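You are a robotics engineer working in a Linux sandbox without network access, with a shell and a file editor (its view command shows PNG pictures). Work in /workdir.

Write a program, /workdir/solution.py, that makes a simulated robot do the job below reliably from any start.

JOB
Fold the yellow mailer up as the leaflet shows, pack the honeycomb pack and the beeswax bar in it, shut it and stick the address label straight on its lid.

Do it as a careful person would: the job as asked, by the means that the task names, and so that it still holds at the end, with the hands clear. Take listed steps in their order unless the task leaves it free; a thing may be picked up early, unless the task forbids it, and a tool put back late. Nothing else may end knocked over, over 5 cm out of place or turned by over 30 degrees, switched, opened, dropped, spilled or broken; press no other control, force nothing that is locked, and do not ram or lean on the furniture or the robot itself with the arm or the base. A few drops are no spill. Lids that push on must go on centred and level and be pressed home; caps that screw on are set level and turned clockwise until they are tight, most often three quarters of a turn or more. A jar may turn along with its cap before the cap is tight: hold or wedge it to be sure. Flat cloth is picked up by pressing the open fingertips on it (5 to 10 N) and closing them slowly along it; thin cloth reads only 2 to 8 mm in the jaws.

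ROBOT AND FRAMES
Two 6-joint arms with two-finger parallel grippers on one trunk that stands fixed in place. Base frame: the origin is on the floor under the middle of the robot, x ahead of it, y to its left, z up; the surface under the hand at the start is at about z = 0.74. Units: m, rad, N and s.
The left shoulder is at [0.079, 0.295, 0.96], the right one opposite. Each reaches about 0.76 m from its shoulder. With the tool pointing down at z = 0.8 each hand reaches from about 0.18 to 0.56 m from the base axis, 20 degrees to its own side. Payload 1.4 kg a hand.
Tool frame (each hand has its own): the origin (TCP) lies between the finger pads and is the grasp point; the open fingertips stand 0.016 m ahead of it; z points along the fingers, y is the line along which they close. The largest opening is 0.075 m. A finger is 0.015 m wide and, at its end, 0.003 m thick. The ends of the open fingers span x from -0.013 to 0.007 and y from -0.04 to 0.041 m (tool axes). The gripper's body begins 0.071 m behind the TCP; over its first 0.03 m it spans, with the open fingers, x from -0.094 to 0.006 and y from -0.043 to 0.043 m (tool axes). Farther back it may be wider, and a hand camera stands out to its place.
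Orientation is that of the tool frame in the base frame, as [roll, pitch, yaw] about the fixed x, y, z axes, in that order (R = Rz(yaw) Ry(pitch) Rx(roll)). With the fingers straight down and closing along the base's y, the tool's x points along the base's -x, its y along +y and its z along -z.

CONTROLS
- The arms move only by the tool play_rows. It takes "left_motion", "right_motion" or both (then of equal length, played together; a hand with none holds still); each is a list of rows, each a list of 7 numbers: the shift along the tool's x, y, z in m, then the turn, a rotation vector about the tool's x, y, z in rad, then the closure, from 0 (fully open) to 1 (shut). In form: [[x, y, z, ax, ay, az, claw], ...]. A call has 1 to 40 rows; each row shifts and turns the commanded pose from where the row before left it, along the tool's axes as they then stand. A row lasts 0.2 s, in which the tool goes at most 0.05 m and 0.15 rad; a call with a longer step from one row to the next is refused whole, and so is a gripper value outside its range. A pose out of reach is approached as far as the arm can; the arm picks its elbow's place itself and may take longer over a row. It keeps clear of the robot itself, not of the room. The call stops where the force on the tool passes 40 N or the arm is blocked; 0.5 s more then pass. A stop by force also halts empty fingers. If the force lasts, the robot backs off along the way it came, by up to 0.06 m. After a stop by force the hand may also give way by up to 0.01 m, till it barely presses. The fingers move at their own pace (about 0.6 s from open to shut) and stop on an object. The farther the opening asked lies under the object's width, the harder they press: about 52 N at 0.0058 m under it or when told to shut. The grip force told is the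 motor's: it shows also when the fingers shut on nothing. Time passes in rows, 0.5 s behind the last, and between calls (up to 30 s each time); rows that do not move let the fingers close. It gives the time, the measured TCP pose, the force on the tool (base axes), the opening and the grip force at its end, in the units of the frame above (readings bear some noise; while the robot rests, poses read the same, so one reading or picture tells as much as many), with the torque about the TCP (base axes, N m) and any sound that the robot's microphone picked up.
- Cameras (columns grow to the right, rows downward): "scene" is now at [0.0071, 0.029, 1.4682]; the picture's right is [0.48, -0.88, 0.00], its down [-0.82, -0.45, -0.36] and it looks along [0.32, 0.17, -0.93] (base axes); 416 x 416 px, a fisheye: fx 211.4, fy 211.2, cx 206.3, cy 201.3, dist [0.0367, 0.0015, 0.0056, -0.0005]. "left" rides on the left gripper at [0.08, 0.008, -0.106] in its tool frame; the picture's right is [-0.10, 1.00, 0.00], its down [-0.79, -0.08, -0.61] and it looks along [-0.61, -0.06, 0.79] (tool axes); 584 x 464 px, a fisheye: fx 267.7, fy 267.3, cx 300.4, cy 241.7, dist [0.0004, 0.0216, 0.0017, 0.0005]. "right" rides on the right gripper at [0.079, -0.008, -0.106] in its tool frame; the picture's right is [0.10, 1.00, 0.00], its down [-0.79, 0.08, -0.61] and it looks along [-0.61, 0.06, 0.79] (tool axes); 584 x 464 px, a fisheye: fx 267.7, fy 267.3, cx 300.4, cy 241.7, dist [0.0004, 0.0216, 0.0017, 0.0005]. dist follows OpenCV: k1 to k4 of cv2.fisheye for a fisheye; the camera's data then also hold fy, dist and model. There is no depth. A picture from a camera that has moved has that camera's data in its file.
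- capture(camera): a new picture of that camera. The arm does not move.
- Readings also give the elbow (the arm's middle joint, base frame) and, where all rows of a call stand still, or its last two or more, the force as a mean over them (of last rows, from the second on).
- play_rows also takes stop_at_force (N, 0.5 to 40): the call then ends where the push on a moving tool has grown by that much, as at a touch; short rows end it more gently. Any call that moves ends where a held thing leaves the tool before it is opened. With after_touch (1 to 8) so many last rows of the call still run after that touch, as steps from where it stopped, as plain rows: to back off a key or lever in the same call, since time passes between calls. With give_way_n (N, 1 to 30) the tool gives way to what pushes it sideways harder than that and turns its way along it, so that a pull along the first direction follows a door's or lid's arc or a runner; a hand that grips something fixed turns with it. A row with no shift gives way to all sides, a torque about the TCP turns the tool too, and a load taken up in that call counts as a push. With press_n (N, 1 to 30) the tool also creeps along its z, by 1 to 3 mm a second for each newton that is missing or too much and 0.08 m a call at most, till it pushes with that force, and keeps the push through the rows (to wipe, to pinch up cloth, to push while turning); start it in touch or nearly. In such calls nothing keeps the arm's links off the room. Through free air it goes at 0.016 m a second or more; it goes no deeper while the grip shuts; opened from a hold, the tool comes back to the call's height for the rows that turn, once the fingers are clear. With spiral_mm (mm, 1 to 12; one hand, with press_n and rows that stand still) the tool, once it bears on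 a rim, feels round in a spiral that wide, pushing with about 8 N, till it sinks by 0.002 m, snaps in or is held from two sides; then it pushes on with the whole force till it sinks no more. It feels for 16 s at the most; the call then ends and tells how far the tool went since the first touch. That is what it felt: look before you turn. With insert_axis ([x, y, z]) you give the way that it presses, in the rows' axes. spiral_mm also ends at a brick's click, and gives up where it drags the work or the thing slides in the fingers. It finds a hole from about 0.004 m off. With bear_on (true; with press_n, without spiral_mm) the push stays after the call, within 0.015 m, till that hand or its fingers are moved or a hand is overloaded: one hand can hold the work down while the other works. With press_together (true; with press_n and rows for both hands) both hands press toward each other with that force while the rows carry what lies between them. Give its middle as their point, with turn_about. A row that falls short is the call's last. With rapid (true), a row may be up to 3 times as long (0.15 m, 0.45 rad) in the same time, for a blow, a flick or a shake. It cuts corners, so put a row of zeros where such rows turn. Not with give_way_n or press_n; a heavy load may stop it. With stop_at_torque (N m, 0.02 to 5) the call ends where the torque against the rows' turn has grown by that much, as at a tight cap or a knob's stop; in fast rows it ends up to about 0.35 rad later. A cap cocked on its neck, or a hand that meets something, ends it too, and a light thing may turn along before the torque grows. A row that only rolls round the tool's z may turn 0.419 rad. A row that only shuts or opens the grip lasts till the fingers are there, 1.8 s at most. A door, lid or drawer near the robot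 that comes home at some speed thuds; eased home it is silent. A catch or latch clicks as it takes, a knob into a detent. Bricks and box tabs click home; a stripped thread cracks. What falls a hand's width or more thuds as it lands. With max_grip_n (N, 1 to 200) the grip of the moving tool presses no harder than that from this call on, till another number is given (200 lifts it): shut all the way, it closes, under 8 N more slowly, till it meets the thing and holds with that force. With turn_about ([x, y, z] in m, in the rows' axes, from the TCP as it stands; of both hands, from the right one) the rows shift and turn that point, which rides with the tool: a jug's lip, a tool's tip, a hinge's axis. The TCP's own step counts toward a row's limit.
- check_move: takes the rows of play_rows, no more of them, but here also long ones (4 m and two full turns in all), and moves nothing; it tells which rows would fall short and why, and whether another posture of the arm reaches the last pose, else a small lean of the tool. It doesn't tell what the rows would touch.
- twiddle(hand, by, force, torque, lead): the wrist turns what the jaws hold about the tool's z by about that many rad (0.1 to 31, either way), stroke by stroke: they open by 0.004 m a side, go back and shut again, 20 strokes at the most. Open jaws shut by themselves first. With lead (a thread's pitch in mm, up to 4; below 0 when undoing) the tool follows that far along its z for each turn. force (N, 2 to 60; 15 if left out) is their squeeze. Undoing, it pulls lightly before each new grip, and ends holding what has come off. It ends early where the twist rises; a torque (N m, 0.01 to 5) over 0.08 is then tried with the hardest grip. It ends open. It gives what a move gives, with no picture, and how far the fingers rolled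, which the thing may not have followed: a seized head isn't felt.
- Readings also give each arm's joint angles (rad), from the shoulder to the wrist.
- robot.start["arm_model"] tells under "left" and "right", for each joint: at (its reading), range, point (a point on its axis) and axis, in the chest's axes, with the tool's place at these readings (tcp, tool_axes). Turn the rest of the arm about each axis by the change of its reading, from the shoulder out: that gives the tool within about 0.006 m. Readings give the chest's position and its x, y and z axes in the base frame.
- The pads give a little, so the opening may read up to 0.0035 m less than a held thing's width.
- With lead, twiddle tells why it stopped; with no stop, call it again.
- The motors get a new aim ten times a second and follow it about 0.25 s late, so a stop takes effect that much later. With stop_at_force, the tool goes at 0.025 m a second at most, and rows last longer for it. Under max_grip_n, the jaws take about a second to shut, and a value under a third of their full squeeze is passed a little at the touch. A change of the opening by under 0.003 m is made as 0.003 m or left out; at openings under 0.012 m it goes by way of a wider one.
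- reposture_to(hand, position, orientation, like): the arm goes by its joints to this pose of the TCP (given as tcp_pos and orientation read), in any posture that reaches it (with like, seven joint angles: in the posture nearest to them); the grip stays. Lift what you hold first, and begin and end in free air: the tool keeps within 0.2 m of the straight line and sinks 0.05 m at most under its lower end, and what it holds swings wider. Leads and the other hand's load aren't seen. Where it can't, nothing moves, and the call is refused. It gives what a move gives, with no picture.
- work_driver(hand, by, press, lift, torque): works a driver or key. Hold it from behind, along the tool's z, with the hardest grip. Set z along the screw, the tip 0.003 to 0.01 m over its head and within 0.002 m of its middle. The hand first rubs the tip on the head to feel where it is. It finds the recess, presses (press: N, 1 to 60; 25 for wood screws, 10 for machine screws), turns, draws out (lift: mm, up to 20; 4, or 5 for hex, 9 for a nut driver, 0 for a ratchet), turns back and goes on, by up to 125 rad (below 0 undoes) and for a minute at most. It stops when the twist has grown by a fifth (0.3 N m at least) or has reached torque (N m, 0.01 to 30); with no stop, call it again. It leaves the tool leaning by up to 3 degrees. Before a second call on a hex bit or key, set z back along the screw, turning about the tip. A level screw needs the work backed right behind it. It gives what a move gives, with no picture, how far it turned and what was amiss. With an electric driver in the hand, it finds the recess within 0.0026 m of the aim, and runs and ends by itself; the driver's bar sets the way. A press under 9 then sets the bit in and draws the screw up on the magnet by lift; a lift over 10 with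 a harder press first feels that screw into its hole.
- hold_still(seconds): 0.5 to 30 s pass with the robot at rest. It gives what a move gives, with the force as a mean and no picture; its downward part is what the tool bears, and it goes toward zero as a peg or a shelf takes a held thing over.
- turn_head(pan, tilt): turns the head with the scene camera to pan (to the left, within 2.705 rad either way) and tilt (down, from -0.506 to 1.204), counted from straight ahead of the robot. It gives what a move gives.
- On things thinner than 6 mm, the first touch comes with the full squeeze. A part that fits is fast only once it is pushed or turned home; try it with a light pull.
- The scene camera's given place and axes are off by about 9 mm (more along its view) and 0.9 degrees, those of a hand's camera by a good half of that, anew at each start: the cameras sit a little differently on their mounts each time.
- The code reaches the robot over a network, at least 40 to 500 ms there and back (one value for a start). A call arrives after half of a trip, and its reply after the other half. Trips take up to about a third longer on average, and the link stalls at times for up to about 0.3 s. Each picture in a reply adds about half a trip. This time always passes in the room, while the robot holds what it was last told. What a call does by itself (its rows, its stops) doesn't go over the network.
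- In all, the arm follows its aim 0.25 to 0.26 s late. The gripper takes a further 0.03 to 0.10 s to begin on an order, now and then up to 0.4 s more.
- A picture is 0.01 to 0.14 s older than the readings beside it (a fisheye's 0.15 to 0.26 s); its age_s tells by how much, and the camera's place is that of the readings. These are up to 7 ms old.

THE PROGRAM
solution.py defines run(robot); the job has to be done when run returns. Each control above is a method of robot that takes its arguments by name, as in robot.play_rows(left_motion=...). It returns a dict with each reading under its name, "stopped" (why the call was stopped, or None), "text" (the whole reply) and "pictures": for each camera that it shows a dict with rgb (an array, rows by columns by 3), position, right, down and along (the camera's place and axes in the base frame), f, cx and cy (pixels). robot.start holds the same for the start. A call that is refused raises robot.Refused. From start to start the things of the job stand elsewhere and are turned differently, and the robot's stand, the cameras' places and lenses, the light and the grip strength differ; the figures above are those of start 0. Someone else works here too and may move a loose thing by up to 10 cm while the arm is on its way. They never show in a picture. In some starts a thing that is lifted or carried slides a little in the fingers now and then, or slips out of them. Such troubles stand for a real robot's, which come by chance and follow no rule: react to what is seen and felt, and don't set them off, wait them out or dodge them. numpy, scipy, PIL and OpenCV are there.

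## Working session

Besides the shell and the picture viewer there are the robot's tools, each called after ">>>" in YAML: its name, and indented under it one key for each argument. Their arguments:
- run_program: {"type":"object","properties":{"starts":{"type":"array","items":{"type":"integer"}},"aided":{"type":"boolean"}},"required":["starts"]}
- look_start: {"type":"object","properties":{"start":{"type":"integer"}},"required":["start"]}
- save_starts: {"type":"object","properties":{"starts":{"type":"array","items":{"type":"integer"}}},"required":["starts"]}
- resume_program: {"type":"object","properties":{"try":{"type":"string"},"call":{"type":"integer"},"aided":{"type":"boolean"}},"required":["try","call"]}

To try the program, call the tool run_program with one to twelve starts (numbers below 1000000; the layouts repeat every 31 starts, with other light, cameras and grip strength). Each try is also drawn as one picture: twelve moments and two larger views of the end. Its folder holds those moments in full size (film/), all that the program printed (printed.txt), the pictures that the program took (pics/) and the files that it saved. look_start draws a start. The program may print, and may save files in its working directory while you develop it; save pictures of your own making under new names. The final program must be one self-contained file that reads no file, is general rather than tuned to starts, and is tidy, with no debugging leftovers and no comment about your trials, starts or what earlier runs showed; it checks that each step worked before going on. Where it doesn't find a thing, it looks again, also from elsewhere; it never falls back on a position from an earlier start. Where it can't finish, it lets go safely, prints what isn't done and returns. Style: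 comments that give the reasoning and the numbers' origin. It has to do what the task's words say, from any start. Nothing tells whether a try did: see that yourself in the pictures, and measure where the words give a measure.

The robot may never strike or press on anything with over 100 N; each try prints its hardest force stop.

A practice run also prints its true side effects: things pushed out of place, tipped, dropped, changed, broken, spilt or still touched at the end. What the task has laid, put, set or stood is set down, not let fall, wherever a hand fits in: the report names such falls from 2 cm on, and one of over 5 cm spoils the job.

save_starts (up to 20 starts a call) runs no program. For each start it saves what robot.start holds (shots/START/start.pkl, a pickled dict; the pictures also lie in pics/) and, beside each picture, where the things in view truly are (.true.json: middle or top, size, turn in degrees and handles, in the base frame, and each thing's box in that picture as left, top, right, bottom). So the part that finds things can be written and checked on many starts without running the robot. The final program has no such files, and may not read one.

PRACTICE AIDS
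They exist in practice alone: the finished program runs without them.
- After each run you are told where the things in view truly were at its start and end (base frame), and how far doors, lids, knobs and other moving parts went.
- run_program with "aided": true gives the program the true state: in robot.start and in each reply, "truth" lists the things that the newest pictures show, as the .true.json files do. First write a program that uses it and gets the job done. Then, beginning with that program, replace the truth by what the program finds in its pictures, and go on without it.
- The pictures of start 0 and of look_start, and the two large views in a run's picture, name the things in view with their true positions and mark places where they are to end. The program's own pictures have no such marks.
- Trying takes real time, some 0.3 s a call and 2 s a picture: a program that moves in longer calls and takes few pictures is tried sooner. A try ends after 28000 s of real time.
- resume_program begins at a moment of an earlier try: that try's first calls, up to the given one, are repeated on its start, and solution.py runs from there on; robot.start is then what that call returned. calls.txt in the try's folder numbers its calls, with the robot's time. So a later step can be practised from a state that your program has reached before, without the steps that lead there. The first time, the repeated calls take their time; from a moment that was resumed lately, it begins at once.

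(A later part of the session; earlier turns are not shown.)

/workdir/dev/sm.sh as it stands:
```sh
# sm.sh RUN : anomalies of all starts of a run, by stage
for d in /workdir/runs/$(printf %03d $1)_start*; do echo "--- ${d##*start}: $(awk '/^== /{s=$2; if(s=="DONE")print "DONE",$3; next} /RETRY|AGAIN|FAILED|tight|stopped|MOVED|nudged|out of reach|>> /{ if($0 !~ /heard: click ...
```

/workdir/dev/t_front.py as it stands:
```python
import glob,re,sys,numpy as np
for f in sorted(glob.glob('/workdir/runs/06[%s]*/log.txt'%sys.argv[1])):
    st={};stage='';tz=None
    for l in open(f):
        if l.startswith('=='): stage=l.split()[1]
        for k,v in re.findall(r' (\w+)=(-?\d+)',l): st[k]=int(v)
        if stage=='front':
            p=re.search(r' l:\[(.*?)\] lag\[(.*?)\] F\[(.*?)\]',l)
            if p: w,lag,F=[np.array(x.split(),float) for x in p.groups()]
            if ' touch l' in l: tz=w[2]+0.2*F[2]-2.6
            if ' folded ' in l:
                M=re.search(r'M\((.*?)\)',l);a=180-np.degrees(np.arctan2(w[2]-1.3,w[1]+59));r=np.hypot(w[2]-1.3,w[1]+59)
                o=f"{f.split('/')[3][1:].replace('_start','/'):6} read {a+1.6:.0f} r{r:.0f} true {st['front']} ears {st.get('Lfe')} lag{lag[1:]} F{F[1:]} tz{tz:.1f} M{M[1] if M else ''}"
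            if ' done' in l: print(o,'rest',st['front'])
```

>>> run_program:
  starts: [4,6,15,17,18,20,21,23,24,26,28,29]
  aided: true

```text
start 4: the program ran to its end; ended at 1185 s after 501 calls; force stops 0; side effects: none; picture: runs/063_start4/film.png
truly, at the start (base frame, m): yellow mailer middle [0.395, -0.03, 0.741], turned -84.0 degrees; honeycomb pack middle [0.286, 0.279, 0.753], turned -176.0 degrees; yellow mailer inside top [0.399, -0.03, 0.743], turned -84.0 degrees; beeswax bar middle [0.433, 0.297, 0.75], turned 156.0 degrees; address label middle [0.427, -0.411, 0.815], turned -71.0 degrees; yellow mailer right front ear middle [0.321, -0.159, 0.741], turned to -0.0 degrees (shut 90.0, open 0.0); yellow mailer left front ear middle [0.297, 0.081, 0.741], turned to -0.0 degrees (shut 90.0, open 0.0); yellow mailer left wall top middle [0.379, 0.129, 0.741], turned to 0.0 degrees (shut 90.0, open 0.0); yellow mailer left outer wall middle [0.382, 0.097, 0.741], turned to -0.0 degrees (shut 90.0, open 0.0); yellow mailer left inner wall middle [0.376, 0.16, 0.741], turned to 0.0 degrees (shut 90.0, open 0.0); yellow mailer right outer wall middle [0.408, -0.157, 0.741], turned to -0.0 degrees (shut 90.0, open 0.0); yellow mailer right wall top middle [0.411, -0.189, 0.741], turned to 0.0 degrees (shut 90.0, open 0.0); yellow mailer front wall middle [0.308, -0.039, 0.741], turned to 0.0 degrees (shut 90.0, open 0.0); yellow mailer right inner wall middle [0.415, -0.221, 0.741], turned to 0.0 degrees (shut 90.0, open 0.0); yellow mailer left back ear middle [0.469, 0.099, 0.741], turned to 0.0 degrees (shut 90.0, open 0.0); yellow mailer right back ear middle [0.494, -0.142, 0.741], turned to 0.0 degrees (shut 90.0,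 open 0.0)
truly, at the end (base frame, m): yellow mailer middle [0.389, 0.073, 0.741], turned -49.0 degrees; address label middle [0.409, 0.053, 0.799], turned -56.0 degrees; label feeder middle [0.467, -0.397, 0.777], turned -71.0 degrees; suction nozzle middle [0.4, 0.766, 0.765], turned -90.0 degrees; yellow mailer left wall top middle [0.326, 0.145, 0.8], turned to 82.4 degrees (shut 90.0, open 0.0); yellow mailer left outer wall middle [0.324, 0.147, 0.771], turned to 89.6 degrees (shut 90.0, open 0.0); yellow mailer left inner wall middle [0.329, 0.142, 0.772], turned to 96.9 degrees (shut 90.0, open 0.0)
truly, parts that move: yellow mailer right front ear turns from 90 (shut) to 0 (open) degrees: -0 at the start, -23.9 to 155.3 on the way, 89.6 at the end; yellow mailer left front ear turns from 90 (shut) to 0 (open) degrees: -0 at the start, -23.9 to 155.8 on the way, 89.6 at the end; yellow mailer left wall top turns from 90 (shut) to 0 (open) degrees: 0 at the start, -0.2 to 98.8 on the way, 82.4 at the end; yellow mailer left outer wall turns from 90 (shut) to 0 (open) degrees: -0 at the start, -0 to 90.4 on the way, 89.6 at the end; yellow mailer left inner wall turns from 90 (shut) to 0 (open) degrees: 0 at the start, -0.2 to 111.4 on the way, 96.9 at the end; yellow mailer right outer wall turns from 90 (shut) to 0 (open) degrees: -0 at the start, -0 to 90.4 on the way, 89.6 at the end; yellow mailer right wall top turns from 90 (shut) to 0 (open) degrees: 0 at the start, 0 to 99.1 on the way, 81.1 at the end; yellow mailer front wall turns from 90 (shut) to 0 (open) degrees: 0 at the start, 0 to 144.9 on the way, 89.4 at the end

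start 6: the program ran to its end; ended at 1379 s after 552 calls; force stops 0; side effects: none; picture: runs/063_start6/film.png
truly, at the start (base frame, m): yellow mailer middle [0.455, 0.0, 0.741], turned 50.0 degrees; honeycomb pack middle [0.476, 0.297, 0.753], turned 178.0 degrees; yellow mailer inside top [0.452, 0.003, 0.743], turned 50.0 degrees; beeswax bar middle [0.348, 0.326, 0.75], turned -1.0 degrees; address label middle [0.408, -0.382, 0.815], turned -119.0 degrees; yellow mailer right lid wing middle [0.391, 0.197, 0.741], turned to 0.0 degrees (shut 90.0, open 0.0); yellow mailer tuck flap middle [0.259, 0.167, 0.741], turned to -0.0 degrees (shut 90.0, open 0.0); yellow mailer lid middle [0.322, 0.113, 0.741], turned to -0.0 degrees (shut 90.0, open 0.0); yellow mailer left back ear middle [0.311, -0.036, 0.741], turned to 0.0 degrees (shut 90.0, open 0.0); yellow mailer left inner wall middle [0.331, -0.146, 0.741], turned to 0.0 degrees (shut 90.0, open 0.0); yellow mailer left wall top middle [0.352, -0.122, 0.741], turned to 0.0 degrees (shut 90.0, open 0.0); yellow mailer left lid wing middle [0.251, 0.031, 0.741], turned to 0.0 degrees (shut 90.0, open 0.0); yellow mailer left outer wall middle [0.373, -0.097, 0.741], turned to -0.0 degrees (shut 90.0, open 0.0); yellow mailer right back ear middle [0.467, 0.149, 0.741], turned to 0.0 degrees (shut 90.0, open 0.0); yellow mailer back wall middle [0.388, 0.057, 0.741], turned to -0.0 degrees (shut 90.0, open 0.0); yellow mailer left front ear middle [0.443, -0.148, 0.741], turned to -0.0 degrees (shut 90.0, open 0.0)
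truly, at the end (base frame, m): yellow mailer middle [0.402, 0.06, 0.741], turned -50.0 degrees; address label middle [0.415, 0.042, 0.799], turned -51.0 degrees; label feeder middle [0.445, -0.403, 0.777], turned -119.0 degrees; suction nozzle middle [0.45, 0.816, 0.765], turned -90.0 degrees; yellow mailer left wall top middle [0.341, 0.134, 0.8], turned to 81.7 degrees (shut 90.0, open 0.0); yellow mailer left outer wall middle [0.339, 0.136, 0.771], turned to 89.6 degrees (shut 90.0, open 0.0)
truly, parts that move: yellow mailer right lid wing turns from 90 (shut) to 0 (open) degrees: 0 at the start, 0 to 165.5 on the way, 96.5 at the end; yellow mailer tuck flap turns from 90 (shut) to 0 (open) degrees: -0 at the start, -0.6 to 123.9 on the way, 88.3 at the end; yellow mailer lid turns from 90 (shut) to 0 (open) degrees: -0 at the start, -0.3 to 91.2 on the way, 91.2 at the end; yellow mailer left back ear turns from 90 (shut) to 0 (open) degrees: 0 at the start, 0 to 149.6 on the way, 89.5 at the end; yellow mailer left inner wall turns from 90 (shut) to 0 (open) degrees: 0 at the start, 0 to 111.3 on the way, 97.6 at the end; yellow mailer left wall top turns from 90 (shut) to 0 (open) degrees: 0 at the start, -0.2 to 98.1 on the way, 81.7 at the end; yellow mailer left lid wing turns from 90 (shut) to 0 (open) degrees: 0 at the start, 0 to 165.1 on the way, 96.1 at the end; yellow mailer left outer wall turns from 90 (shut) to 0 (open) degrees: -0 at the start, -0 to 90.4 on the way, 89.6 at the end

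start 15: the program ran to its end; ended at 1373 s after 804 calls; force stops 0; side effects: none; picture: runs/063_start15/film.png
truly, at the start (base frame, m): yellow mailer middle [0.45, 0.047, 0.741], turned -153.0 degrees; honeycomb pack middle [0.371, 0.278, 0.753], turned -71.0 degrees; yellow mailer inside top [0.452, 0.043, 0.743], turned -153.0 degrees; beeswax bar middle [0.486, 0.274, 0.75], turned -111.0 degrees; address label middle [0.343, -0.415, 0.815], turned -104.0 degrees; yellow mailer right back ear middle [0.383, -0.086, 0.741], turned to 0.0 degrees (shut 90.0, open 0.0); yellow mailer right wall top middle [0.308, -0.027, 0.741], turned to 0.0 degrees (shut 90.0, open 0.0); yellow mailer right inner wall middle [0.28, -0.042, 0.741], turned to 0.0 degrees (shut 90.0, open 0.0); yellow mailer front wall middle [0.41, 0.125, 0.741], turned to 0.0 degrees (shut 90.0, open 0.0); yellow mailer right outer wall middle [0.337, -0.012, 0.741], turned to -0.0 degrees (shut 90.0, open 0.0); yellow mailer right front ear middle [0.303, 0.068, 0.741], turned to -0.0 degrees (shut 90.0, open 0.0); yellow mailer right lid wing middle [0.435, -0.159, 0.741], turned to 0.0 degrees (shut 90.0, open 0.0); yellow mailer left front ear middle [0.518, 0.179, 0.741], turned to -0.0 degrees (shut 90.0, open 0.0); yellow mailer back wall middle [0.491, -0.032, 0.741], turned to -0.0 degrees (shut 90.0, open 0.0); yellow mailer lid middle [0.531, -0.108, 0.741], turned to -0.0 degrees (shut 90.0, open 0.0); yellow mailer left outer wall middle [0.563, 0.106, 0.741], turned to -0.0 degrees (shut 90.0, open 0.0)
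truly, at the end (base frame, m): yellow mailer middle [0.391, 0.071, 0.741], turned -88.0 degrees; honeycomb pack middle [0.308, 0.305, 0.753], turned 1.0 degrees; yellow mailer inside top [0.395, 0.071, 0.743], turned -88.0 degrees; beeswax bar middle [0.401, 0.026, 0.753], turned 1.0 degrees; address label middle [0.343, -0.415, 0.815], turned -104.0 degrees; label feeder middle [0.385, -0.425, 0.777], turned -104.0 degrees; suction nozzle middle [0.4, 0.816, 0.765], turned -90.0 degrees; yellow mailer left lid wing middle [0.448, 0.18, 0.858], turned to 0.2 degrees (shut 90.0, open 0.0); yellow mailer left wall top middle [0.389, 0.166, 0.8], turned to 82.9 degrees (shut 90.0, open 0.0); yellow mailer left front ear middle [0.355, 0.165, 0.77], turned to 89.5 degrees (shut 90.0, open 0.0); yellow mailer left outer wall middle [0.389, 0.169, 0.771], turned to 89.6 degrees (shut 90.0, open 0.0)
truly, parts that move: yellow mailer right back ear turns from 90 (shut) to 0 (open) degrees: 0 at the start, 0 to 153.2 on the way, 89.5 at the end; yellow mailer right wall top turns from 90 (shut) to 0 (open) degrees: 0 at the start, 0 to 99.3 on the way, 81.4 at the end; yellow mailer right inner wall turns from 90 (shut) to 0 (open) degrees: 0 at the start, 0 to 107.6 on the way, 97.8 at the end; yellow mailer front wall turns from 90 (shut) to 0 (open) degrees: 0 at the start, 0 to 152.3 on the way, 89.2 at the end; yellow mailer right outer wall turns from 90 (shut) to 0 (open) degrees: -0 at the start, -0 to 90.4 on the way, 89.6 at the end; yellow mailer right front ear turns from 90 (shut) to 0 (open) degrees: -0 at the start, -49.8 to 155 on the way, 89.5 at the end; yellow mailer right lid wing turns from 90 (shut) to 0 (open) degrees: 0 at the start, 0 to 0.2 on the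 way, 0.1 at the end; yellow mailer left front ear turns from 90 (shut) to 0 (open) degrees: -0 at the start, -49.8 to 154.9 on the way, 89.5 at the end

start 17: the program ran to its end; ended at 1428 s after 583 calls; force stops 0; side effects: none; picture: runs/063_start17/film.png
truly, at the start (base frame, m): yellow mailer middle [0.388, -0.061, 0.741], turned -41.0 degrees; honeycomb pack middle [0.314, 0.279, 0.753], turned -92.0 degrees; yellow mailer inside top [0.391, -0.058, 0.743], turned -41.0 degrees; beeswax bar middle [0.346, 0.413, 0.75], turned 11.0 degrees; address label middle [0.496, -0.329, 0.815], turned -62.0 degrees; yellow mailer front wall middle [0.331, -0.127, 0.741], turned to 0.0 degrees (shut 90.0, open 0.0); yellow mailer left back ear middle [0.355, 0.084, 0.741], turned to 0.0 degrees (shut 90.0, open 0.0); yellow mailer left inner wall middle [0.244, 0.065, 0.741], turned to 0.0 degrees (shut 90.0, open 0.0); yellow mailer left wall top middle [0.268, 0.044, 0.741], turned to 0.0 degrees (shut 90.0, open 0.0); yellow mailer left front ear middle [0.24, -0.047, 0.741], turned to -0.0 degrees (shut 90.0, open 0.0); yellow mailer left outer wall middle [0.293, 0.023, 0.741], turned to -0.0 degrees (shut 90.0, open 0.0); yellow mailer left lid wing middle [0.423, 0.142, 0.741], turned to 0.0 degrees (shut 90.0, open 0.0); yellow mailer right front ear middle [0.422, -0.206, 0.741], turned to -0.0 degrees (shut 90.0, open 0.0); yellow mailer back wall middle [0.447, 0.005, 0.741], turned to -0.0 degrees (shut 90.0, open 0.0); yellow mailer right outer wall middle [0.484, -0.146, 0.741], turned to -0.0 degrees (shut 90.0, open 0.0); yellow mailer right wall top middle [0.509, -0.167, 0.741], turned to 0.0 degrees (shut 90.0,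 open 0.0)
truly, at the end (base frame, m): yellow mailer middle [0.394, 0.068, 0.741], turned -48.0 degrees; address label middle [0.412, 0.048, 0.799], turned -58.0 degrees; label feeder middle [0.534, -0.309, 0.777], turned -62.0 degrees; yellow mailer left wall top middle [0.331, 0.139, 0.8], turned to 85.8 degrees (shut 90.0, open 0.0); yellow mailer left outer wall middle [0.329, 0.141, 0.771], turned to 89.5 degrees (shut 90.0, open 0.0)
truly, parts that move: yellow mailer front wall turns from 90 (shut) to 0 (open) degrees: 0 at the start, 0 to 152.6 on the way, 89.3 at the end; yellow mailer left back ear turns from 90 (shut) to 0 (open) degrees: 0 at the start, 0 to 148.3 on the way, 89.5 at the end; yellow mailer left inner wall turns from 90 (shut) to 0 (open) degrees: 0 at the start, -1.7 to 105.5 on the way, 93.5 at the end; yellow mailer left wall top turns from 90 (shut) to 0 (open) degrees: 0 at the start, -0.4 to 99.2 on the way, 85.8 at the end; yellow mailer left front ear turns from 90 (shut) to 0 (open) degrees: -0 at the start, -51 to 155.3 on the way, 89.6 at the end; yellow mailer left outer wall turns from 90 (shut) to 0 (open) degrees: -0 at the start, -0 to 90.4 on the way, 89.5 at the end; yellow mailer left lid wing turns from 90 (shut) to 0 (open) degrees: 0 at the start, 0 to 165.6 on the way, 96.5 at the end; yellow mailer right front ear turns from 90 (shut) to 0 (open) degrees: -0 at the start, -51 to 156.3 on the way, 89.7 at the end

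start 18: the program ran to its end; ended at 1231 s after 533 calls; force stops 0; side effects: none; picture: runs/063_start18/film.png
truly, at the start (base frame, m): yellow mailer middle [0.406, 0.16, 0.741], turned 176.0 degrees; honeycomb pack middle [0.414, 0.564, 0.753], turned 133.0 degrees; yellow mailer inside top [0.405, 0.156, 0.743], turned 176.0 degrees; beeswax bar middle [0.581, 0.432, 0.75], turned -21.0 degrees; address label middle [0.368, -0.269, 0.815], turned -56.0 degrees; yellow mailer right lid wing middle [0.286, -0.009, 0.741], turned to 0.0 degrees (shut 90.0, open 0.0); yellow mailer right back ear middle [0.279, 0.081, 0.741], turned to 0.0 degrees (shut 90.0, open 0.0); yellow mailer lid middle [0.395, -0.014, 0.741], turned to -0.0 degrees (shut 90.0, open 0.0); yellow mailer back wall middle [0.4, 0.072, 0.741], turned to -0.0 degrees (shut 90.0, open 0.0); yellow mailer right outer wall middle [0.278, 0.168, 0.741], turned to -0.0 degrees (shut 90.0, open 0.0); yellow mailer tuck flap middle [0.389, -0.097, 0.741], turned to -0.0 degrees (shut 90.0, open 0.0); yellow mailer right wall top middle [0.246, 0.17, 0.741], turned to -0.0 degrees (shut 90.0, open 0.0); yellow mailer right inner wall middle [0.214, 0.172, 0.741], turned to -0.0 degrees (shut 90.0, open 0.0); yellow mailer left lid wing middle [0.503, -0.022, 0.741], turned to 0.0 degrees (shut 90.0, open 0.0); yellow mailer right front ear middle [0.29, 0.254, 0.741], turned to -0.0 degrees (shut 90.0, open 0.0); yellow mailer left back ear middle [0.521, 0.066, 0.741], turned to 0.0 degrees (shut 90.0, open 0.0)
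truly, at the end (base frame, m): yellow mailer middle [0.406, 0.061, 0.741], turned -48.0 degrees; address label middle [0.425, 0.046, 0.799], turned -55.0 degrees; label feeder middle [0.404, -0.245, 0.777], turned -56.0 degrees; yellow mailer left wall top middle [0.343, 0.132, 0.8], turned to 81.7 degrees (shut 90.0, open 0.0); fuel cartridge middle [0.48, -0.85, 0.805], turned -90.0 degrees; yellow mailer left outer wall middle [0.341, 0.135, 0.771], turned to 89.6 degrees (shut 90.0, open 0.0)
truly, parts that move: yellow mailer right lid wing turns from 90 (shut) to 0 (open) degrees: 0 at the start, 0 to 166.3 on the way, 96.7 at the end; yellow mailer right back ear turns from 90 (shut) to 0 (open) degrees: 0 at the start, 0 to 155.3 on the way, 89.5 at the end; yellow mailer lid turns from 90 (shut) to 0 (open) degrees: -0 at the start, -0.8 to 91.3 on the way, 91.3 at the end; yellow mailer back wall turns from 90 (shut) to 0 (open) degrees: -0 at the start, -0.6 to 91.3 on the way, 91 at the end; yellow mailer right outer wall turns from 90 (shut) to 0 (open) degrees: -0 at the start, -0 to 90.5 on the way, 89.5 at the end; yellow mailer tuck flap turns from 90 (shut) to 0 (open) degrees: -0 at the start, -0 to 122 on the way, 88.3 at the end; yellow mailer right wall top turns from 90 (shut) to 0 (open) degrees: -0 at the start, -0.8 to 99.3 on the way, 85.1 at the end; yellow mailer right inner wall turns from 90 (shut) to 0 (open) degrees: -0 at the start, -0.8 to 104.3 on the way, 94.1 at the end

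start 20: the program ran to its end; ended at 1254 s after 591 calls; force stops 1, the hardest at 40 N; side effects: none; picture: runs/063_start20/film.png
truly, at the start (base frame, m): yellow mailer middle [0.507, 0.085, 0.741], turned 99.0 degrees; honeycomb pack middle [0.49, 0.371, 0.753], turned -87.0 degrees; yellow mailer inside top [0.503, 0.085, 0.743], turned 99.0 degrees; beeswax bar middle [0.36, 0.342, 0.75], turned -29.0 degrees; address label middle [0.471, -0.224, 0.815], turned -101.0 degrees; yellow mailer right lid wing middle [0.317, 0.166, 0.741], turned to 0.0 degrees (shut 90.0, open 0.0); yellow mailer right back ear middle [0.403, 0.192, 0.741], turned to 0.0 degrees (shut 90.0, open 0.0); yellow mailer right inner wall middle [0.478, 0.275, 0.741], turned to 0.0 degrees (shut 90.0, open 0.0); yellow mailer right wall top middle [0.483, 0.243, 0.741], turned to 0.0 degrees (shut 90.0, open 0.0); yellow mailer right outer wall middle [0.488, 0.211, 0.741], turned to -0.0 degrees (shut 90.0, open 0.0); yellow mailer left lid wing middle [0.35, -0.048, 0.741], turned to 0.0 degrees (shut 90.0, open 0.0); yellow mailer tuck flap middle [0.253, 0.046, 0.741], turned to -0.0 degrees (shut 90.0, open 0.0); yellow mailer lid middle [0.334, 0.059, 0.741], turned to -0.0 degrees (shut 90.0, open 0.0); yellow mailer back wall middle [0.42, 0.072, 0.741], turned to -0.0 degrees (shut 90.0, open 0.0); yellow mailer left back ear middle [0.439, -0.048, 0.741], turned to 0.0 degrees (shut 90.0, open 0.0); yellow mailer right front ear middle [0.574, 0.218, 0.741], turned to -0.0 degrees (shut 90.0, open 0.0)
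truly, at the end (base frame, m): yellow mailer middle [0.4, 0.064, 0.741], turned -48.0 degrees; address label middle [0.415, 0.047, 0.799], turned -49.0 degrees; yellow mailer left wall top middle [0.337, 0.135, 0.8], turned to 82.5 degrees (shut 90.0, open 0.0); yellow mailer left outer wall middle [0.335, 0.137, 0.771], turned to 89.6 degrees (shut 90.0, open 0.0)
truly, parts that move: yellow mailer right lid wing turns from 90 (shut) to 0 (open) degrees: 0 at the start, 0 to 165.9 on the way, 96.2 at the end; yellow mailer right back ear turns from 90 (shut) to 0 (open) degrees: 0 at the start, 0 to 153 on the way, 89.5 at the end; yellow mailer right inner wall turns from 90 (shut) to 0 (open) degrees: 0 at the start, -0.5 to 109.4 on the way, 94.9 at the end; yellow mailer right wall top turns from 90 (shut) to 0 (open) degrees: 0 at the start, -0.2 to 98.8 on the way, 84.4 at the end; yellow mailer right outer wall turns from 90 (shut) to 0 (open) degrees: -0 at the start, -0 to 90.5 on the way, 89.5 at the end; yellow mailer left lid wing turns from 90 (shut) to 0 (open) degrees: 0 at the start, 0 to 166.7 on the way, 96.7 at the end; yellow mailer tuck flap turns from 90 (shut) to 0 (open) degrees: -0 at the start, -0.1 to 118.1 on the way, 88.6 at the end; yellow mailer lid turns from 90 (shut) to 0 (open) degrees: -0 at the start, -1.6 to 91.2 on the way, 91.2 at the end

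start 21: the program ran to its end; ended at 450 s after 253 calls; force stops 0; side effects: none; picture: runs/063_start21/film.png
truly, at the start (base frame, m): yellow mailer middle [0.435, -0.075, 0.741], turned -101.0 degrees; honeycomb pack middle [0.483, 0.292, 0.753], turned -90.0 degrees; yellow mailer inside top [0.438, -0.076, 0.743], turned -101.0 degrees; beeswax bar middle [0.278, 0.114, 0.75], turned -138.0 degrees; address label middle [0.519, -0.328, 0.815], turned -96.0 degrees; yellow mailer right front ear middle [0.327, -0.178, 0.741], turned to -0.0 degrees (shut 90.0, open 0.0); yellow mailer right outer wall middle [0.411, -0.2, 0.741], turned to -0.0 degrees (shut 90.0, open 0.0); yellow mailer right wall top middle [0.405, -0.232, 0.741], turned to 0.0 degrees (shut 90.0, open 0.0); yellow mailer right inner wall middle [0.399, -0.263, 0.741], turned to 0.0 degrees (shut 90.0, open 0.0); yellow mailer left front ear middle [0.371, 0.06, 0.741], turned to -0.0 degrees (shut 90.0, open 0.0); yellow mailer front wall middle [0.348, -0.059, 0.741], turned to 0.0 degrees (shut 90.0, open 0.0); yellow mailer right back ear middle [0.498, -0.21, 0.741], turned to 0.0 degrees (shut 90.0, open 0.0); yellow mailer left wall top middle [0.464, 0.082, 0.741], turned to 0.0 degrees (shut 90.0, open 0.0); yellow mailer left outer wall middle [0.458, 0.05, 0.741], turned to -0.0 degrees (shut 90.0, open 0.0); yellow mailer left inner wall middle [0.47, 0.113, 0.741], turned to 0.0 degrees (shut 90.0, open 0.0); yellow mailer back wall middle [0.521, -0.091, 0.741], turned to -0.0 degrees (shut 90.0, open 0.0)
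truly, at the end (base frame, m): yellow mailer middle [0.362, 0.005, 0.742], turned -90.0 degrees; honeycomb pack middle [0.462, 0.335, 0.753], turned 0.0 degrees; yellow mailer inside top [0.366, 0.005, 0.743], turned -90.0 degrees; beeswax bar middle [0.348, 0.361, 0.75], turned -179.0 degrees; address label middle [0.519, -0.328, 0.815], turned -96.0 degrees; suction nozzle middle [0.4, 0.816, 0.765], turned -90.0 degrees; yellow mailer right inner wall middle [0.362, -0.187, 0.742], turned to 0.1 degrees (shut 90.0, open 0.0); label feeder middle [0.562, -0.332, 0.777], turned -96.0 degrees; yellow mailer left inner wall middle [0.363, 0.197, 0.742], turned to 0.1 degrees (shut 90.0, open 0.0)
truly, parts that move: yellow mailer right front ear turns from 90 (shut) to 0 (open) degrees: -0 at the start, -0 to 0.2 on the way, 0.2 at the end; yellow mailer right outer wall turns from 90 (shut) to 0 (open) degrees: -0 at the start, -0 to -0 on the way, 0 at the end; yellow mailer right wall top turns from 90 (shut) to 0 (open) degrees: 0 at the start, 0 to 0.5 on the way, 0.4 at the end; yellow mailer right inner wall turns from 90 (shut) to 0 (open) degrees: 0 at the start, 0 to 0.2 on the way, 0.1 at the end; yellow mailer left front ear turns from 90 (shut) to 0 (open) degrees: -0 at the start, -0 to 0.2 on the way, 0.2 at the end; yellow mailer front wall turns from 90 (shut) to 0 (open) degrees: 0 at the start, 0 to 0.2 on the way, 0.1 at the end; yellow mailer right back ear turns from 90 (shut) to 0 (open) degrees: 0 at the start, 0 to 0.2 on the way, 0.1 at the end; yellow mailer left wall top turns from 90 (shut) to 0 (open) degrees: 0 at the start, -0.2 to 0.2 on the way, 0.2 at the end

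start 23: the program ran to its end; ended at 460 s after 242 calls; force stops 0; side effects: none; picture: runs/063_start23/film.png
truly, at the start (base frame, m): yellow mailer middle [0.359, -0.012, 0.741], turned -89.0 degrees; honeycomb pack middle [0.346, 0.441, 0.753], turned -119.0 degrees; yellow mailer inside top [0.363, -0.011, 0.743], turned -89.0 degrees; beeswax bar middle [0.333, 0.31, 0.75], turned 158.0 degrees; address label middle [0.385, -0.329, 0.815], turned -125.0 degrees; yellow mailer right outer wall middle [0.36, -0.139, 0.741], turned to -0.0 degrees (shut 90.0, open 0.0); yellow mailer right front ear middle [0.274, -0.133, 0.741], turned to -0.0 degrees (shut 90.0, open 0.0); yellow mailer right wall top middle [0.361, -0.171, 0.741], turned to 0.0 degrees (shut 90.0, open 0.0); yellow mailer front wall middle [0.271, -0.012, 0.741], turned to 0.0 degrees (shut 90.0, open 0.0); yellow mailer right inner wall middle [0.361, -0.203, 0.741], turned to 0.0 degrees (shut 90.0, open 0.0); yellow mailer right back ear middle [0.447, -0.132, 0.741], turned to 0.0 degrees (shut 90.0, open 0.0); yellow mailer back wall middle [0.447, -0.011, 0.741], turned to -0.0 degrees (shut 90.0, open 0.0); yellow mailer left inner wall middle [0.357, 0.18, 0.741], turned to 0.0 degrees (shut 90.0, open 0.0); yellow mailer left front ear middle [0.271, 0.109, 0.741], turned to -0.0 degrees (shut 90.0, open 0.0); yellow mailer left outer wall middle [0.358, 0.116, 0.741], turned to -0.0 degrees (shut 90.0, open 0.0); yellow mailer right lid wing middle [0.536, -0.118, 0.741], turned to 0.0 degrees (shut 90.0, open 0.0)
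truly, at the end (base frame, m): yellow mailer middle [0.388, -0.028, 0.742], turned -89.0 degrees; honeycomb pack middle [0.346, 0.441, 0.753], turned -119.0 degrees; yellow mailer inside top [0.392, -0.028, 0.743], turned -89.0 degrees; beeswax bar middle [0.333, 0.31, 0.75], turned 158.0 degrees; address label middle [0.385, -0.329, 0.815], turned -125.0 degrees; label feeder middle [0.421, -0.353, 0.777], turned -125.0 degrees; yellow mailer right inner wall middle [0.392, -0.219, 0.742], turned to -0.0 degrees (shut 90.0, open 0.0); yellow mailer right wall top middle [0.391, -0.188, 0.742], turned to 0.3 degrees (shut 90.0, open 0.0); suction nozzle middle [0.4, 0.866, 0.765], turned -90.0 degrees; yellow mailer right front ear middle [0.304, -0.151, 0.742], turned to 0.2 degrees (shut 90.0, open 0.0)
truly, parts that move: yellow mailer right outer wall turns from 90 (shut) to 0 (open) degrees: -0 at the start, -0.1 to 0.1 on the way, 0 at the end; yellow mailer right front ear turns from 90 (shut) to 0 (open) degrees: -0 at the start, -0 to 0.2 on the way, 0.2 at the end; yellow mailer right wall top turns from 90 (shut) to 0 (open) degrees: 0 at the start, 0 to 1 on the way, 0.3 at the end; yellow mailer front wall turns from 90 (shut) to 0 (open) degrees: 0 at the start, 0 to 0.1 on the way, 0 at the end; yellow mailer right inner wall turns from 90 (shut) to 0 (open) degrees: 0 at the start, 0 to 0 on the way, -0 at the end; yellow mailer right back ear turns from 90 (shut) to 0 (open) degrees: 0 at the start, 0 to 0.3 on the way, 0.3 at the end; yellow mailer back wall turns from 90 (shut) to 0 (open) degrees: -0 at the start, -0 to -0 on the way, 0 at the end; yellow mailer left inner wall turns from 90 (shut) to 0 (open) degrees: 0 at the start, 0 to 0.2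 on the way, 0 at the end

start 24: the program ran to its end; ended at 1114 s after 515 calls; force stops 0; side effects: none; picture: runs/063_start24/film.png
truly, at the start (base frame, m): yellow mailer middle [0.442, 0.078, 0.741], turned -147.0 degrees; honeycomb pack middle [0.434, 0.303, 0.753], turned -24.0 degrees; yellow mailer inside top [0.444, 0.074, 0.743], turned -147.0 degrees; beeswax bar middle [0.332, 0.305, 0.75], turned -105.0 degrees; address label middle [0.518, -0.302, 0.815], turned -61.0 degrees; yellow mailer right back ear middle [0.387, -0.061, 0.741], turned to 0.0 degrees (shut 90.0, open 0.0); yellow mailer right inner wall middle [0.281, -0.026, 0.741], turned to 0.0 degrees (shut 90.0, open 0.0); yellow mailer right wall top middle [0.308, -0.009, 0.741], turned to 0.0 degrees (shut 90.0, open 0.0); yellow mailer right outer wall middle [0.335, 0.009, 0.741], turned to -0.0 degrees (shut 90.0, open 0.0); yellow mailer front wall middle [0.395, 0.151, 0.741], turned to 0.0 degrees (shut 90.0, open 0.0); yellow mailer right lid wing middle [0.446, -0.129, 0.741], turned to 0.0 degrees (shut 90.0, open 0.0); yellow mailer right front ear middle [0.294, 0.085, 0.741], turned to -0.0 degrees (shut 90.0, open 0.0); yellow mailer left front ear middle [0.497, 0.216, 0.741], turned to -0.0 degrees (shut 90.0, open 0.0); yellow mailer back wall middle [0.49, 0.003, 0.741], turned to -0.0 degrees (shut 90.0, open 0.0); yellow mailer lid middle [0.536, -0.069, 0.741], turned to -0.0 degrees (shut 90.0, open 0.0); yellow mailer left outer wall middle [0.55, 0.146, 0.741], turned to -0.0 degrees (shut 90.0, open 0.0)
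truly, at the end (base frame, m): yellow mailer middle [0.392, 0.069, 0.741], turned -47.0 degrees; address label middle [0.409, 0.051, 0.799], turned -48.0 degrees; yellow mailer left wall top middle [0.327, 0.139, 0.8], turned to 82.0 degrees (shut 90.0, open 0.0); yellow mailer left outer wall middle [0.325, 0.141, 0.771], turned to 89.6 degrees (shut 90.0, open 0.0); yellow mailer left inner wall middle [0.33, 0.136, 0.772], turned to 97.2 degrees (shut 90.0, open 0.0)
truly, parts that move: yellow mailer right back ear turns from 90 (shut) to 0 (open) degrees: 0 at the start, 0 to 154.6 on the way, 89.5 at the end; yellow mailer right inner wall turns from 90 (shut) to 0 (open) degrees: 0 at the start, 0 to 112 on the way, 86.3 at the end; yellow mailer right wall top turns from 90 (shut) to 0 (open) degrees: 0 at the start, 0 to 98.9 on the way, 93 at the end; yellow mailer right outer wall turns from 90 (shut) to 0 (open) degrees: -0 at the start, -0 to 90.5 on the way, 89.5 at the end; yellow mailer front wall turns from 90 (shut) to 0 (open) degrees: 0 at the start, 0 to 143.8 on the way, 89.3 at the end; yellow mailer right lid wing turns from 90 (shut) to 0 (open) degrees: 0 at the start, 0 to 167.1 on the way, 96.7 at the end; yellow mailer right front ear turns from 90 (shut) to 0 (open) degrees: -0 at the start, -20.9 to 155.2 on the way, 89.6 at the end; yellow mailer left front ear turns from 90 (shut) to 0 (open) degrees: -0 at the start, -20.9 to 155.2 on the way, 89.6 at the end

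start 26: the program ran to its end; ended at 1218 s after 529 calls; force stops 0; side effects: none; picture: runs/063_start26/film.png
truly, at the start (base frame, m): yellow mailer middle [0.36, 0.024, 0.741], turned -74.0 degrees; honeycomb pack middle [0.358, 0.409, 0.753], turned 36.0 degrees; yellow mailer inside top [0.363, 0.026, 0.743], turned -74.0 degrees; beeswax bar middle [0.3, 0.302, 0.75], turned 164.0 degrees; address label middle [0.316, -0.281, 0.815], turned -102.0 degrees; yellow mailer right front ear middle [0.31, -0.116, 0.741], turned to -0.0 degrees (shut 90.0, open 0.0); yellow mailer right outer wall middle [0.395, -0.098, 0.741], turned to -0.0 degrees (shut 90.0, open 0.0); yellow mailer right wall top middle [0.404, -0.129, 0.741], turned to 0.0 degrees (shut 90.0, open 0.0); yellow mailer front wall middle [0.275, 0.0, 0.741], turned to 0.0 degrees (shut 90.0, open 0.0); yellow mailer right inner wall middle [0.413, -0.16, 0.741], turned to 0.0 degrees (shut 90.0, open 0.0); yellow mailer left wall top middle [0.315, 0.178, 0.741], turned to 0.0 degrees (shut 90.0, open 0.0); yellow mailer left inner wall middle [0.306, 0.208, 0.741], turned to 0.0 degrees (shut 90.0, open 0.0); yellow mailer right back ear middle [0.477, -0.067, 0.741], turned to 0.0 degrees (shut 90.0, open 0.0); yellow mailer left outer wall middle [0.324, 0.147, 0.741], turned to -0.0 degrees (shut 90.0, open 0.0); yellow mailer left front ear middle [0.242, 0.116, 0.741], turned to -0.0 degrees (shut 90.0, open 0.0); label feeder middle [0.358, -0.29, 0.777], turned -102.0 degrees
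truly, at the end (base frame, m): yellow mailer middle [0.392, 0.063, 0.741], turned -48.0 degrees; address label middle [0.41, 0.045, 0.799], turned -49.0 degrees; label feeder middle [0.358, -0.29, 0.777], turned -102.0 degrees; yellow mailer left wall top middle [0.329, 0.134, 0.8], turned to 82.9 degrees (shut 90.0, open 0.0); yellow mailer left outer wall middle [0.326, 0.137, 0.771], turned to 89.6 degrees (shut 90.0, open 0.0)
truly, parts that move: yellow mailer right front ear turns from 90 (shut) to 0 (open) degrees: -0 at the start, -46.8 to 155.3 on the way, 89.6 at the end; yellow mailer right outer wall turns from 90 (shut) to 0 (open) degrees: -0 at the start, -0 to 90.5 on the way, 89.5 at the end; yellow mailer right wall top turns from 90 (shut) to 0 (open) degrees: 0 at the start, -0.1 to 99.2 on the way, 92.8 at the end; yellow mailer front wall turns from 90 (shut) to 0 (open) degrees: 0 at the start, 0 to 151.5 on the way, 89.3 at the end; yellow mailer right inner wall turns from 90 (shut) to 0 (open) degrees: 0 at the start, 0 to 110.8 on the way, 86.5 at the end; yellow mailer left wall top turns from 90 (shut) to 0 (open) degrees: 0 at the start, -0.2 to 98 on the way, 82.9 at the end; yellow mailer left inner wall turns from 90 (shut) to 0 (open) degrees: 0 at the start, -1.6 to 111.3 on the way, 96.3 at the end; yellow mailer right back ear turns from 90 (shut) to 0 (open) degrees: 0 at the start, 0 to 153.9 on the way, 89.5 at the end

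start 28: the program ran to its end; ended at 1167 s after 521 calls; force stops 0; side effects: none; picture: runs/063_start28/film.png
truly, at the start (base frame, m): yellow mailer middle [0.356, 0.121, 0.741], turned -151.0 degrees; honeycomb pack middle [0.351, 0.306, 0.753], turned 11.0 degrees; yellow mailer inside top [0.358, 0.118, 0.743], turned -151.0 degrees; beeswax bar middle [0.464, 0.442, 0.75], turned 25.0 degrees; address label middle [0.511, -0.285, 0.815], turned -106.0 degrees; yellow mailer right back ear middle [0.292, -0.013, 0.741], turned to 0.0 degrees (shut 90.0, open 0.0); yellow mailer right wall top middle [0.216, 0.044, 0.741], turned to 0.0 degrees (shut 90.0, open 0.0); yellow mailer right outer wall middle [0.244, 0.06, 0.741], turned to -0.0 degrees (shut 90.0, open 0.0); yellow mailer right lid wing middle [0.346, -0.085, 0.741], turned to 0.0 degrees (shut 90.0, open 0.0); yellow mailer front wall middle [0.313, 0.198, 0.741], turned to 0.0 degrees (shut 90.0, open 0.0); yellow mailer right inner wall middle [0.188, 0.029, 0.741], turned to 0.0 degrees (shut 90.0, open 0.0); yellow mailer back wall middle [0.398, 0.044, 0.741], turned to -0.0 degrees (shut 90.0, open 0.0); yellow mailer left front ear middle [0.42, 0.256, 0.741], turned to -0.0 degrees (shut 90.0, open 0.0); yellow mailer right front ear middle [0.208, 0.139, 0.741], turned to -0.0 degrees (shut 90.0, open 0.0); yellow mailer lid middle [0.44, -0.032, 0.741], turned to -0.0 degrees (shut 90.0, open 0.0); yellow mailer left outer wall middle [0.467, 0.183, 0.741], turned to -0.0 degrees (shut 90.0, open 0.0)
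truly, at the end (base frame, m): yellow mailer middle [0.393, 0.061, 0.741], turned -49.0 degrees; address label middle [0.41, 0.042, 0.799], turned -50.0 degrees; yellow mailer left wall top middle [0.33, 0.132, 0.8], turned to 82.6 degrees (shut 90.0, open 0.0); yellow mailer left outer wall middle [0.328, 0.135, 0.771], turned to 89.6 degrees (shut 90.0, open 0.0)
truly, parts that move: yellow mailer right back ear turns from 90 (shut) to 0 (open) degrees: 0 at the start, 0 to 153.3 on the way, 89.5 at the end; yellow mailer right wall top turns from 90 (shut) to 0 (open) degrees: 0 at the start, -0.9 to 99.4 on the way, 90 at the end; yellow mailer right outer wall turns from 90 (shut) to 0 (open) degrees: -0 at the start, -0 to 90.4 on the way, 89.5 at the end; yellow mailer right lid wing turns from 90 (shut) to 0 (open) degrees: 0 at the start, 0 to 165.9 on the way, 96.3 at the end; yellow mailer front wall turns from 90 (shut) to 0 (open) degrees: 0 at the start, 0 to 144.2 on the way, 89.3 at the end; yellow mailer right inner wall turns from 90 (shut) to 0 (open) degrees: 0 at the start, -1.1 to 106.2 on the way, 89.3 at the end; yellow mailer back wall turns from 90 (shut) to 0 (open) degrees: -0 at the start, -0.1 to 91.3 on the way, 91.1 at the end; yellow mailer left front ear turns from 90 (shut) to 0 (open) degrees: -0 at the start, -21.9 to 154.5 on the way, 89.6 at the end

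start 29: the program ran to its end; ended at 1150 s after 533 calls; force stops 0; side effects: none; picture: runs/063_start29/film.png
truly, at the start (base frame, m): yellow mailer middle [0.415, -0.013, 0.741], turned -30.0 degrees; honeycomb pack middle [0.41, 0.282, 0.753], turned 74.0 degrees; yellow mailer inside top [0.417, -0.009, 0.743], turned -30.0 degrees; beeswax bar middle [0.528, 0.354, 0.75], turned 74.0 degrees; address label middle [0.535, -0.334, 0.815], turned -63.0 degrees; yellow mailer left back ear middle [0.353, 0.123, 0.741], turned to 0.0 degrees (shut 90.0, open 0.0); yellow mailer left lid wing middle [0.409, 0.194, 0.741], turned to 0.0 degrees (shut 90.0, open 0.0); yellow mailer left wall top middle [0.276, 0.067, 0.741], turned to 0.0 degrees (shut 90.0, open 0.0); yellow mailer left outer wall middle [0.305, 0.051, 0.741], turned to -0.0 degrees (shut 90.0, open 0.0); yellow mailer left inner wall middle [0.249, 0.083, 0.741], turned to 0.0 degrees (shut 90.0, open 0.0); yellow mailer lid middle [0.502, 0.139, 0.741], turned to -0.0 degrees (shut 90.0, open 0.0); yellow mailer back wall middle [0.459, 0.064, 0.741], turned to -0.0 degrees (shut 90.0, open 0.0); yellow mailer left front ear middle [0.267, -0.027, 0.741], turned to -0.0 degrees (shut 90.0, open 0.0); yellow mailer front wall middle [0.371, -0.089, 0.741], turned to 0.0 degrees (shut 90.0, open 0.0); yellow mailer tuck flap middle [0.543, 0.21, 0.741], turned to -0.0 degrees (shut 90.0, open 0.0); yellow mailer right lid wing middle [0.597, 0.086, 0.741], turned to 0.0 degrees (shut 90.0, open 0.0)
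truly, at the end (base frame, m): yellow mailer middle [0.394, 0.064, 0.741], turned -46.0 degrees; address label middle [0.407, 0.048, 0.799], turned -47.0 degrees; suction nozzle middle [0.4, 0.816, 0.765], turned -90.0 degrees; yellow mailer left wall top middle [0.328, 0.133, 0.8], turned to 82.0 degrees (shut 90.0, open 0.0); yellow mailer left outer wall middle [0.326, 0.135, 0.771], turned to 89.6 degrees (shut 90.0, open 0.0); yellow mailer left inner wall middle [0.331, 0.13, 0.772], turned to 97.3 degrees (shut 90.0, open 0.0); label feeder middle [0.573, -0.314, 0.777], turned -63.0 degrees
truly, parts that move: yellow mailer left back ear turns from 90 (shut) to 0 (open) degrees: 0 at the start, 0 to 151.9 on the way, 89.5 at the end; yellow mailer left lid wing turns from 90 (shut) to 0 (open) degrees: 0 at the start, -0.2 to 167.2 on the way, 96.1 at the end; yellow mailer left wall top turns from 90 (shut) to 0 (open) degrees: 0 at the start, -0.1 to 99.2 on the way, 82 at the end; yellow mailer left outer wall turns from 90 (shut) to 0 (open) degrees: -0 at the start, -0 to 90.4 on the way, 89.6 at the end; yellow mailer left inner wall turns from 90 (shut) to 0 (open) degrees: 0 at the start, -0.3 to 110.1 on the way, 97.3 at the end; yellow mailer lid turns from 90 (shut) to 0 (open) degrees: -0 at the start, -0.9 to 91.2 on the way, 91.2 at the end; yellow mailer back wall turns from 90 (shut) to 0 (open) degrees: -0 at the start, -0 to 91.3 on the way, 91.1 at the end; yellow mailer left front ear turns from 90 (shut) to 0 (open) degrees: -0 at the start, -24.5 to 155.7 on the way, 89.6 at the end
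```

```bash
cd /workdir/dev; W=90 ./sm.sh 63 | cut -c1-900; python3 t_front.py 3
```

```text
--- 15: rfe:tight left 0.69;lr: MOVED pack [0.3828, 0.2873, 0.753] -0.2 -> [0.3141, 0.3008, 0.753] -0.2 0;pack:tight left 0.78;pack:tight left 0.36;pack:stopped: None ["left hand out of reach, : row 11 (row 11: the arm would meet the robo;pack:stopped: None ["left hand out of reach, : row 1 (row 1: the arm would meet the robot';pack:AGAIN the fingers have missed the pack;pack:tight left 0.35;pack:stopped: None ["left hand out of reach, : row 10 (row 10: the arm would meet the robo;pack:stopped: None ["left hand out of reach, : row 1 (row 1: the arm would meet the robot';pack:AGAIN the fingers have missed the pack;pack:tight left 0.35;pack:stopped: None ["left hand out of reach, : row 11 (row 11: the arm would meet the robo;pack:stopped: None ["left hand out of reach, : row 1 (row 1: the arm would meet the robot';pack:AGAIN the fingers have missed the pack;pack:tight left 0.35;pack:stoppe
--- 17: rfe:tight left 0.68;pack:tight left 0.78;pack:tight left 0.72;turn: MOVED pack [0.4033, 0.1124, 0.756] 2.1 -> [0.3714, 0.0903, 0.757] 43.1 0;turn: MOVED bar [0.4075, 0.0414, 0.753] 1.1 -> [0.4205, 0.0385, 0.753] 41.1 0;label:FAILED Unfinished('the label does not lie straight in its place');
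--- 18: rfe:tight left 0.62;pack:tight left 0.78;pack:tight left 0.72;turn: MOVED pack [0.3815, 0.0999, 0.756] 177.5 -> [0.3646, 0.0828, 0.757] -139.5 0;turn: MOVED bar [0.388, 0.0269, 0.753] -1.5 -> [0.419, 0.0342, 0.753] 41.5 0;label:FAILED Unfinished('the label does not lie straight in its place');
--- 20: bring:stopped: None ["right hand out of reach, : row 16 (row 16: the arm would meet the ro;bring:stopped: None ["right hand out of reach, : row 1 (row 1: the arm would meet the robo;bring: (right hand): the force on the tool passed its limit at 40 N ;bring:RETRY a hand has met something in its way ();rfe:tight left 0.59;pack:tight left 0.57;pack:tight left 0.72;turn: MOVED pack [0.3927, 0.1025, 0.756] -2.4 -> [0.3709, 0.0863, 0.757] 41.6 0;turn: MOVED bar [0.3985, 0.0306, 0.753] -2.4 -> [0.4264, 0.0389, 0.753] 41.6 0;DONE 1253.4;
--- 21: bring:FAILED Unfinished('the blank could not be slid into place');
--- 23: bring:FAILED Unfinished('the blank could not be slid into place');
--- 24: rfe:tight left 0.65;pack:tight left 0.78;pack:tight left 0.72;turn: MOVED pack [0.41, 0.0888, 0.756] -2.7 -> [0.373, 0.0916, 0.757] 42.3 0;turn: MOVED bar [0.4074, 0.0178, 0.753] 177.3 -> [0.4212, 0.0409, 0.753] -137.7 0;DONE 1113.7;
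--- 26: bring:tight left 0.3;bring: MOVED bar [0.2929, 0.3067, 0.75] 164.8 -> [0.409, 0.3062, 0.75] 164.8 0;bring:27 nudged l:[-251.4 125.5 43.7] lag[-0.9 -1. -1.3] F[ 1.5 0.5 -1.8] w0.0 g40;bring:AGAIN the left hand does not reach there;rfe:tight left 0.62;pack:tight left 0.78;pack:tight left 0.72;turn: MOVED pack [0.3943, 0.1088, 0.756] -1.7 -> [0.3694, 0.0927, 0.757] 41.3 0;turn: MOVED bar [0.3937, 0.0358, 0.753] 177.3 -> [0.4196, 0.0399, 0.753] -138.7 0;DONE 1217.7;
--- 28: rfe:tight left 0.64;pack:tight left 0.78;pack:tight left 0.3;pack: MOVED pack [0.3536, 0.3504, 0.753] -0.4 -> [0.4366, 0.3512, 0.753] -0.4 0;pack:279 nudged l:[-290.1 33.9 50.7] lag[-1.5 -0.8 -1.3] F[-0. -0.6 -2. ] w0.0 g41;pack:AGAIN the left hand does not reach there;pack:tight left 0.72;turn: MOVED pack [0.399, 0.0968, 0.756] -4.4 -> [0.3671, 0.0855, 0.757] 41.6 0;turn: MOVED bar [0.3987, 0.0248, 0.753] -4.4 -> [0.4186, 0.037, 0.753] 41.6 0;DONE 1166.5;
--- 29: rbe:stopped: None ['right hand out of reach, : row 9 (row 9: the arm would meet the other ;rbe:stopped: None ['right hand out of reach, : row 1 (row 1: the arm would meet the other ;front:tight left 0.76;rfe:tight left 0.63;pack:tight left 0.78;pack:tight left 0.72;turn: MOVED pack [0.3885, 0.0892, 0.756] 178.1 -> [0.3715, 0.0855, 0.757] -137.9 0;turn: MOVED bar [0.3904, 0.0162, 0.753] -1.9 -> [0.4237, 0.0337, 0.753] 42.1 0;DONE 1149.7;
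--- 4: rfe:tight left 0.7;pack:tight left 0.78;pack:tight left 0.3;pack: MOVED pack [0.2938, 0.2743, 0.753] -177.6 -> [0.4038, 0.2733, 0.753] -177.6 0;pack:262 nudged l:[-212.4 12.5 49. ] lag[ 0.5 0.5 -3. ] F[-0.5 1.3 -2.1] w0.0 g37 M(-3,-1,;pack:AGAIN the left hand does not reach there;pack:tight left 0.72;turn: MOVED bar [0.403, 0.0242, 0.753] 177.4 -> [0.4194, 0.0387, 0.753] -139.6 0;label:FAILED Unfinished('the label does not lie straight in its place');
--- 6: rfe:tight left 0.71;pack:tight left 0.78;pack:tight left 0.72;DONE 1378.4;
63/15  read 147 r47 true 141 ears -10 lag[-0.8  3.7] F[-5.5 14.4] tz-1.4 M1,2,-2 rest 90
63/17  read 148 r46 true 141 ears -11 lag[-1.5  3.1] F[-6.1 14.7] tz-2.1 M rest 91
63/18  read 147 r46 true 142 ears -12 lag[-1.9  3.7] F[-5.4 16.4] tz0.8 M-1,3,-1 rest 85
63/20  read 149 r52 true 141 ears -11 lag[4.1 5.4] F[-6.8 12.6] tz0.1 M-0,4,-3 rest 88
63/24  read 149 r47 true 141 ears -10 lag[0.  2.8] F[-7.1 15.6] tz-0.1 M-0,5,-3 rest 84
63/26  read 148 r47 true 143 ears -16 lag[-0.4  3.2] F[-4.2 14.1] tz-0.7 M rest 90
63/28  read 147 r47 true 141 ears -12 lag[-0.8  3.9] F[-5.3 15.5] tz-0.7 M1,1,-1 rest 85
63/29  read 147 r42 true 137 ears -4 lag[-4.8  1.4] F[-6.3  9.1] tz-1.9 M-1,3,-2 rest 86
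63/4   read 149 r48 true 142 ears -12 lag[0.5 3.3] F[-8.1 17. ] tz-1.7 M-2,2,-2 rest 85
63/6   read 146 r47 true 141 ears -12 lag[-1.1  4.6] F[-6.5 14.6] tz-0.6 M0,2,-1 rest 90
```

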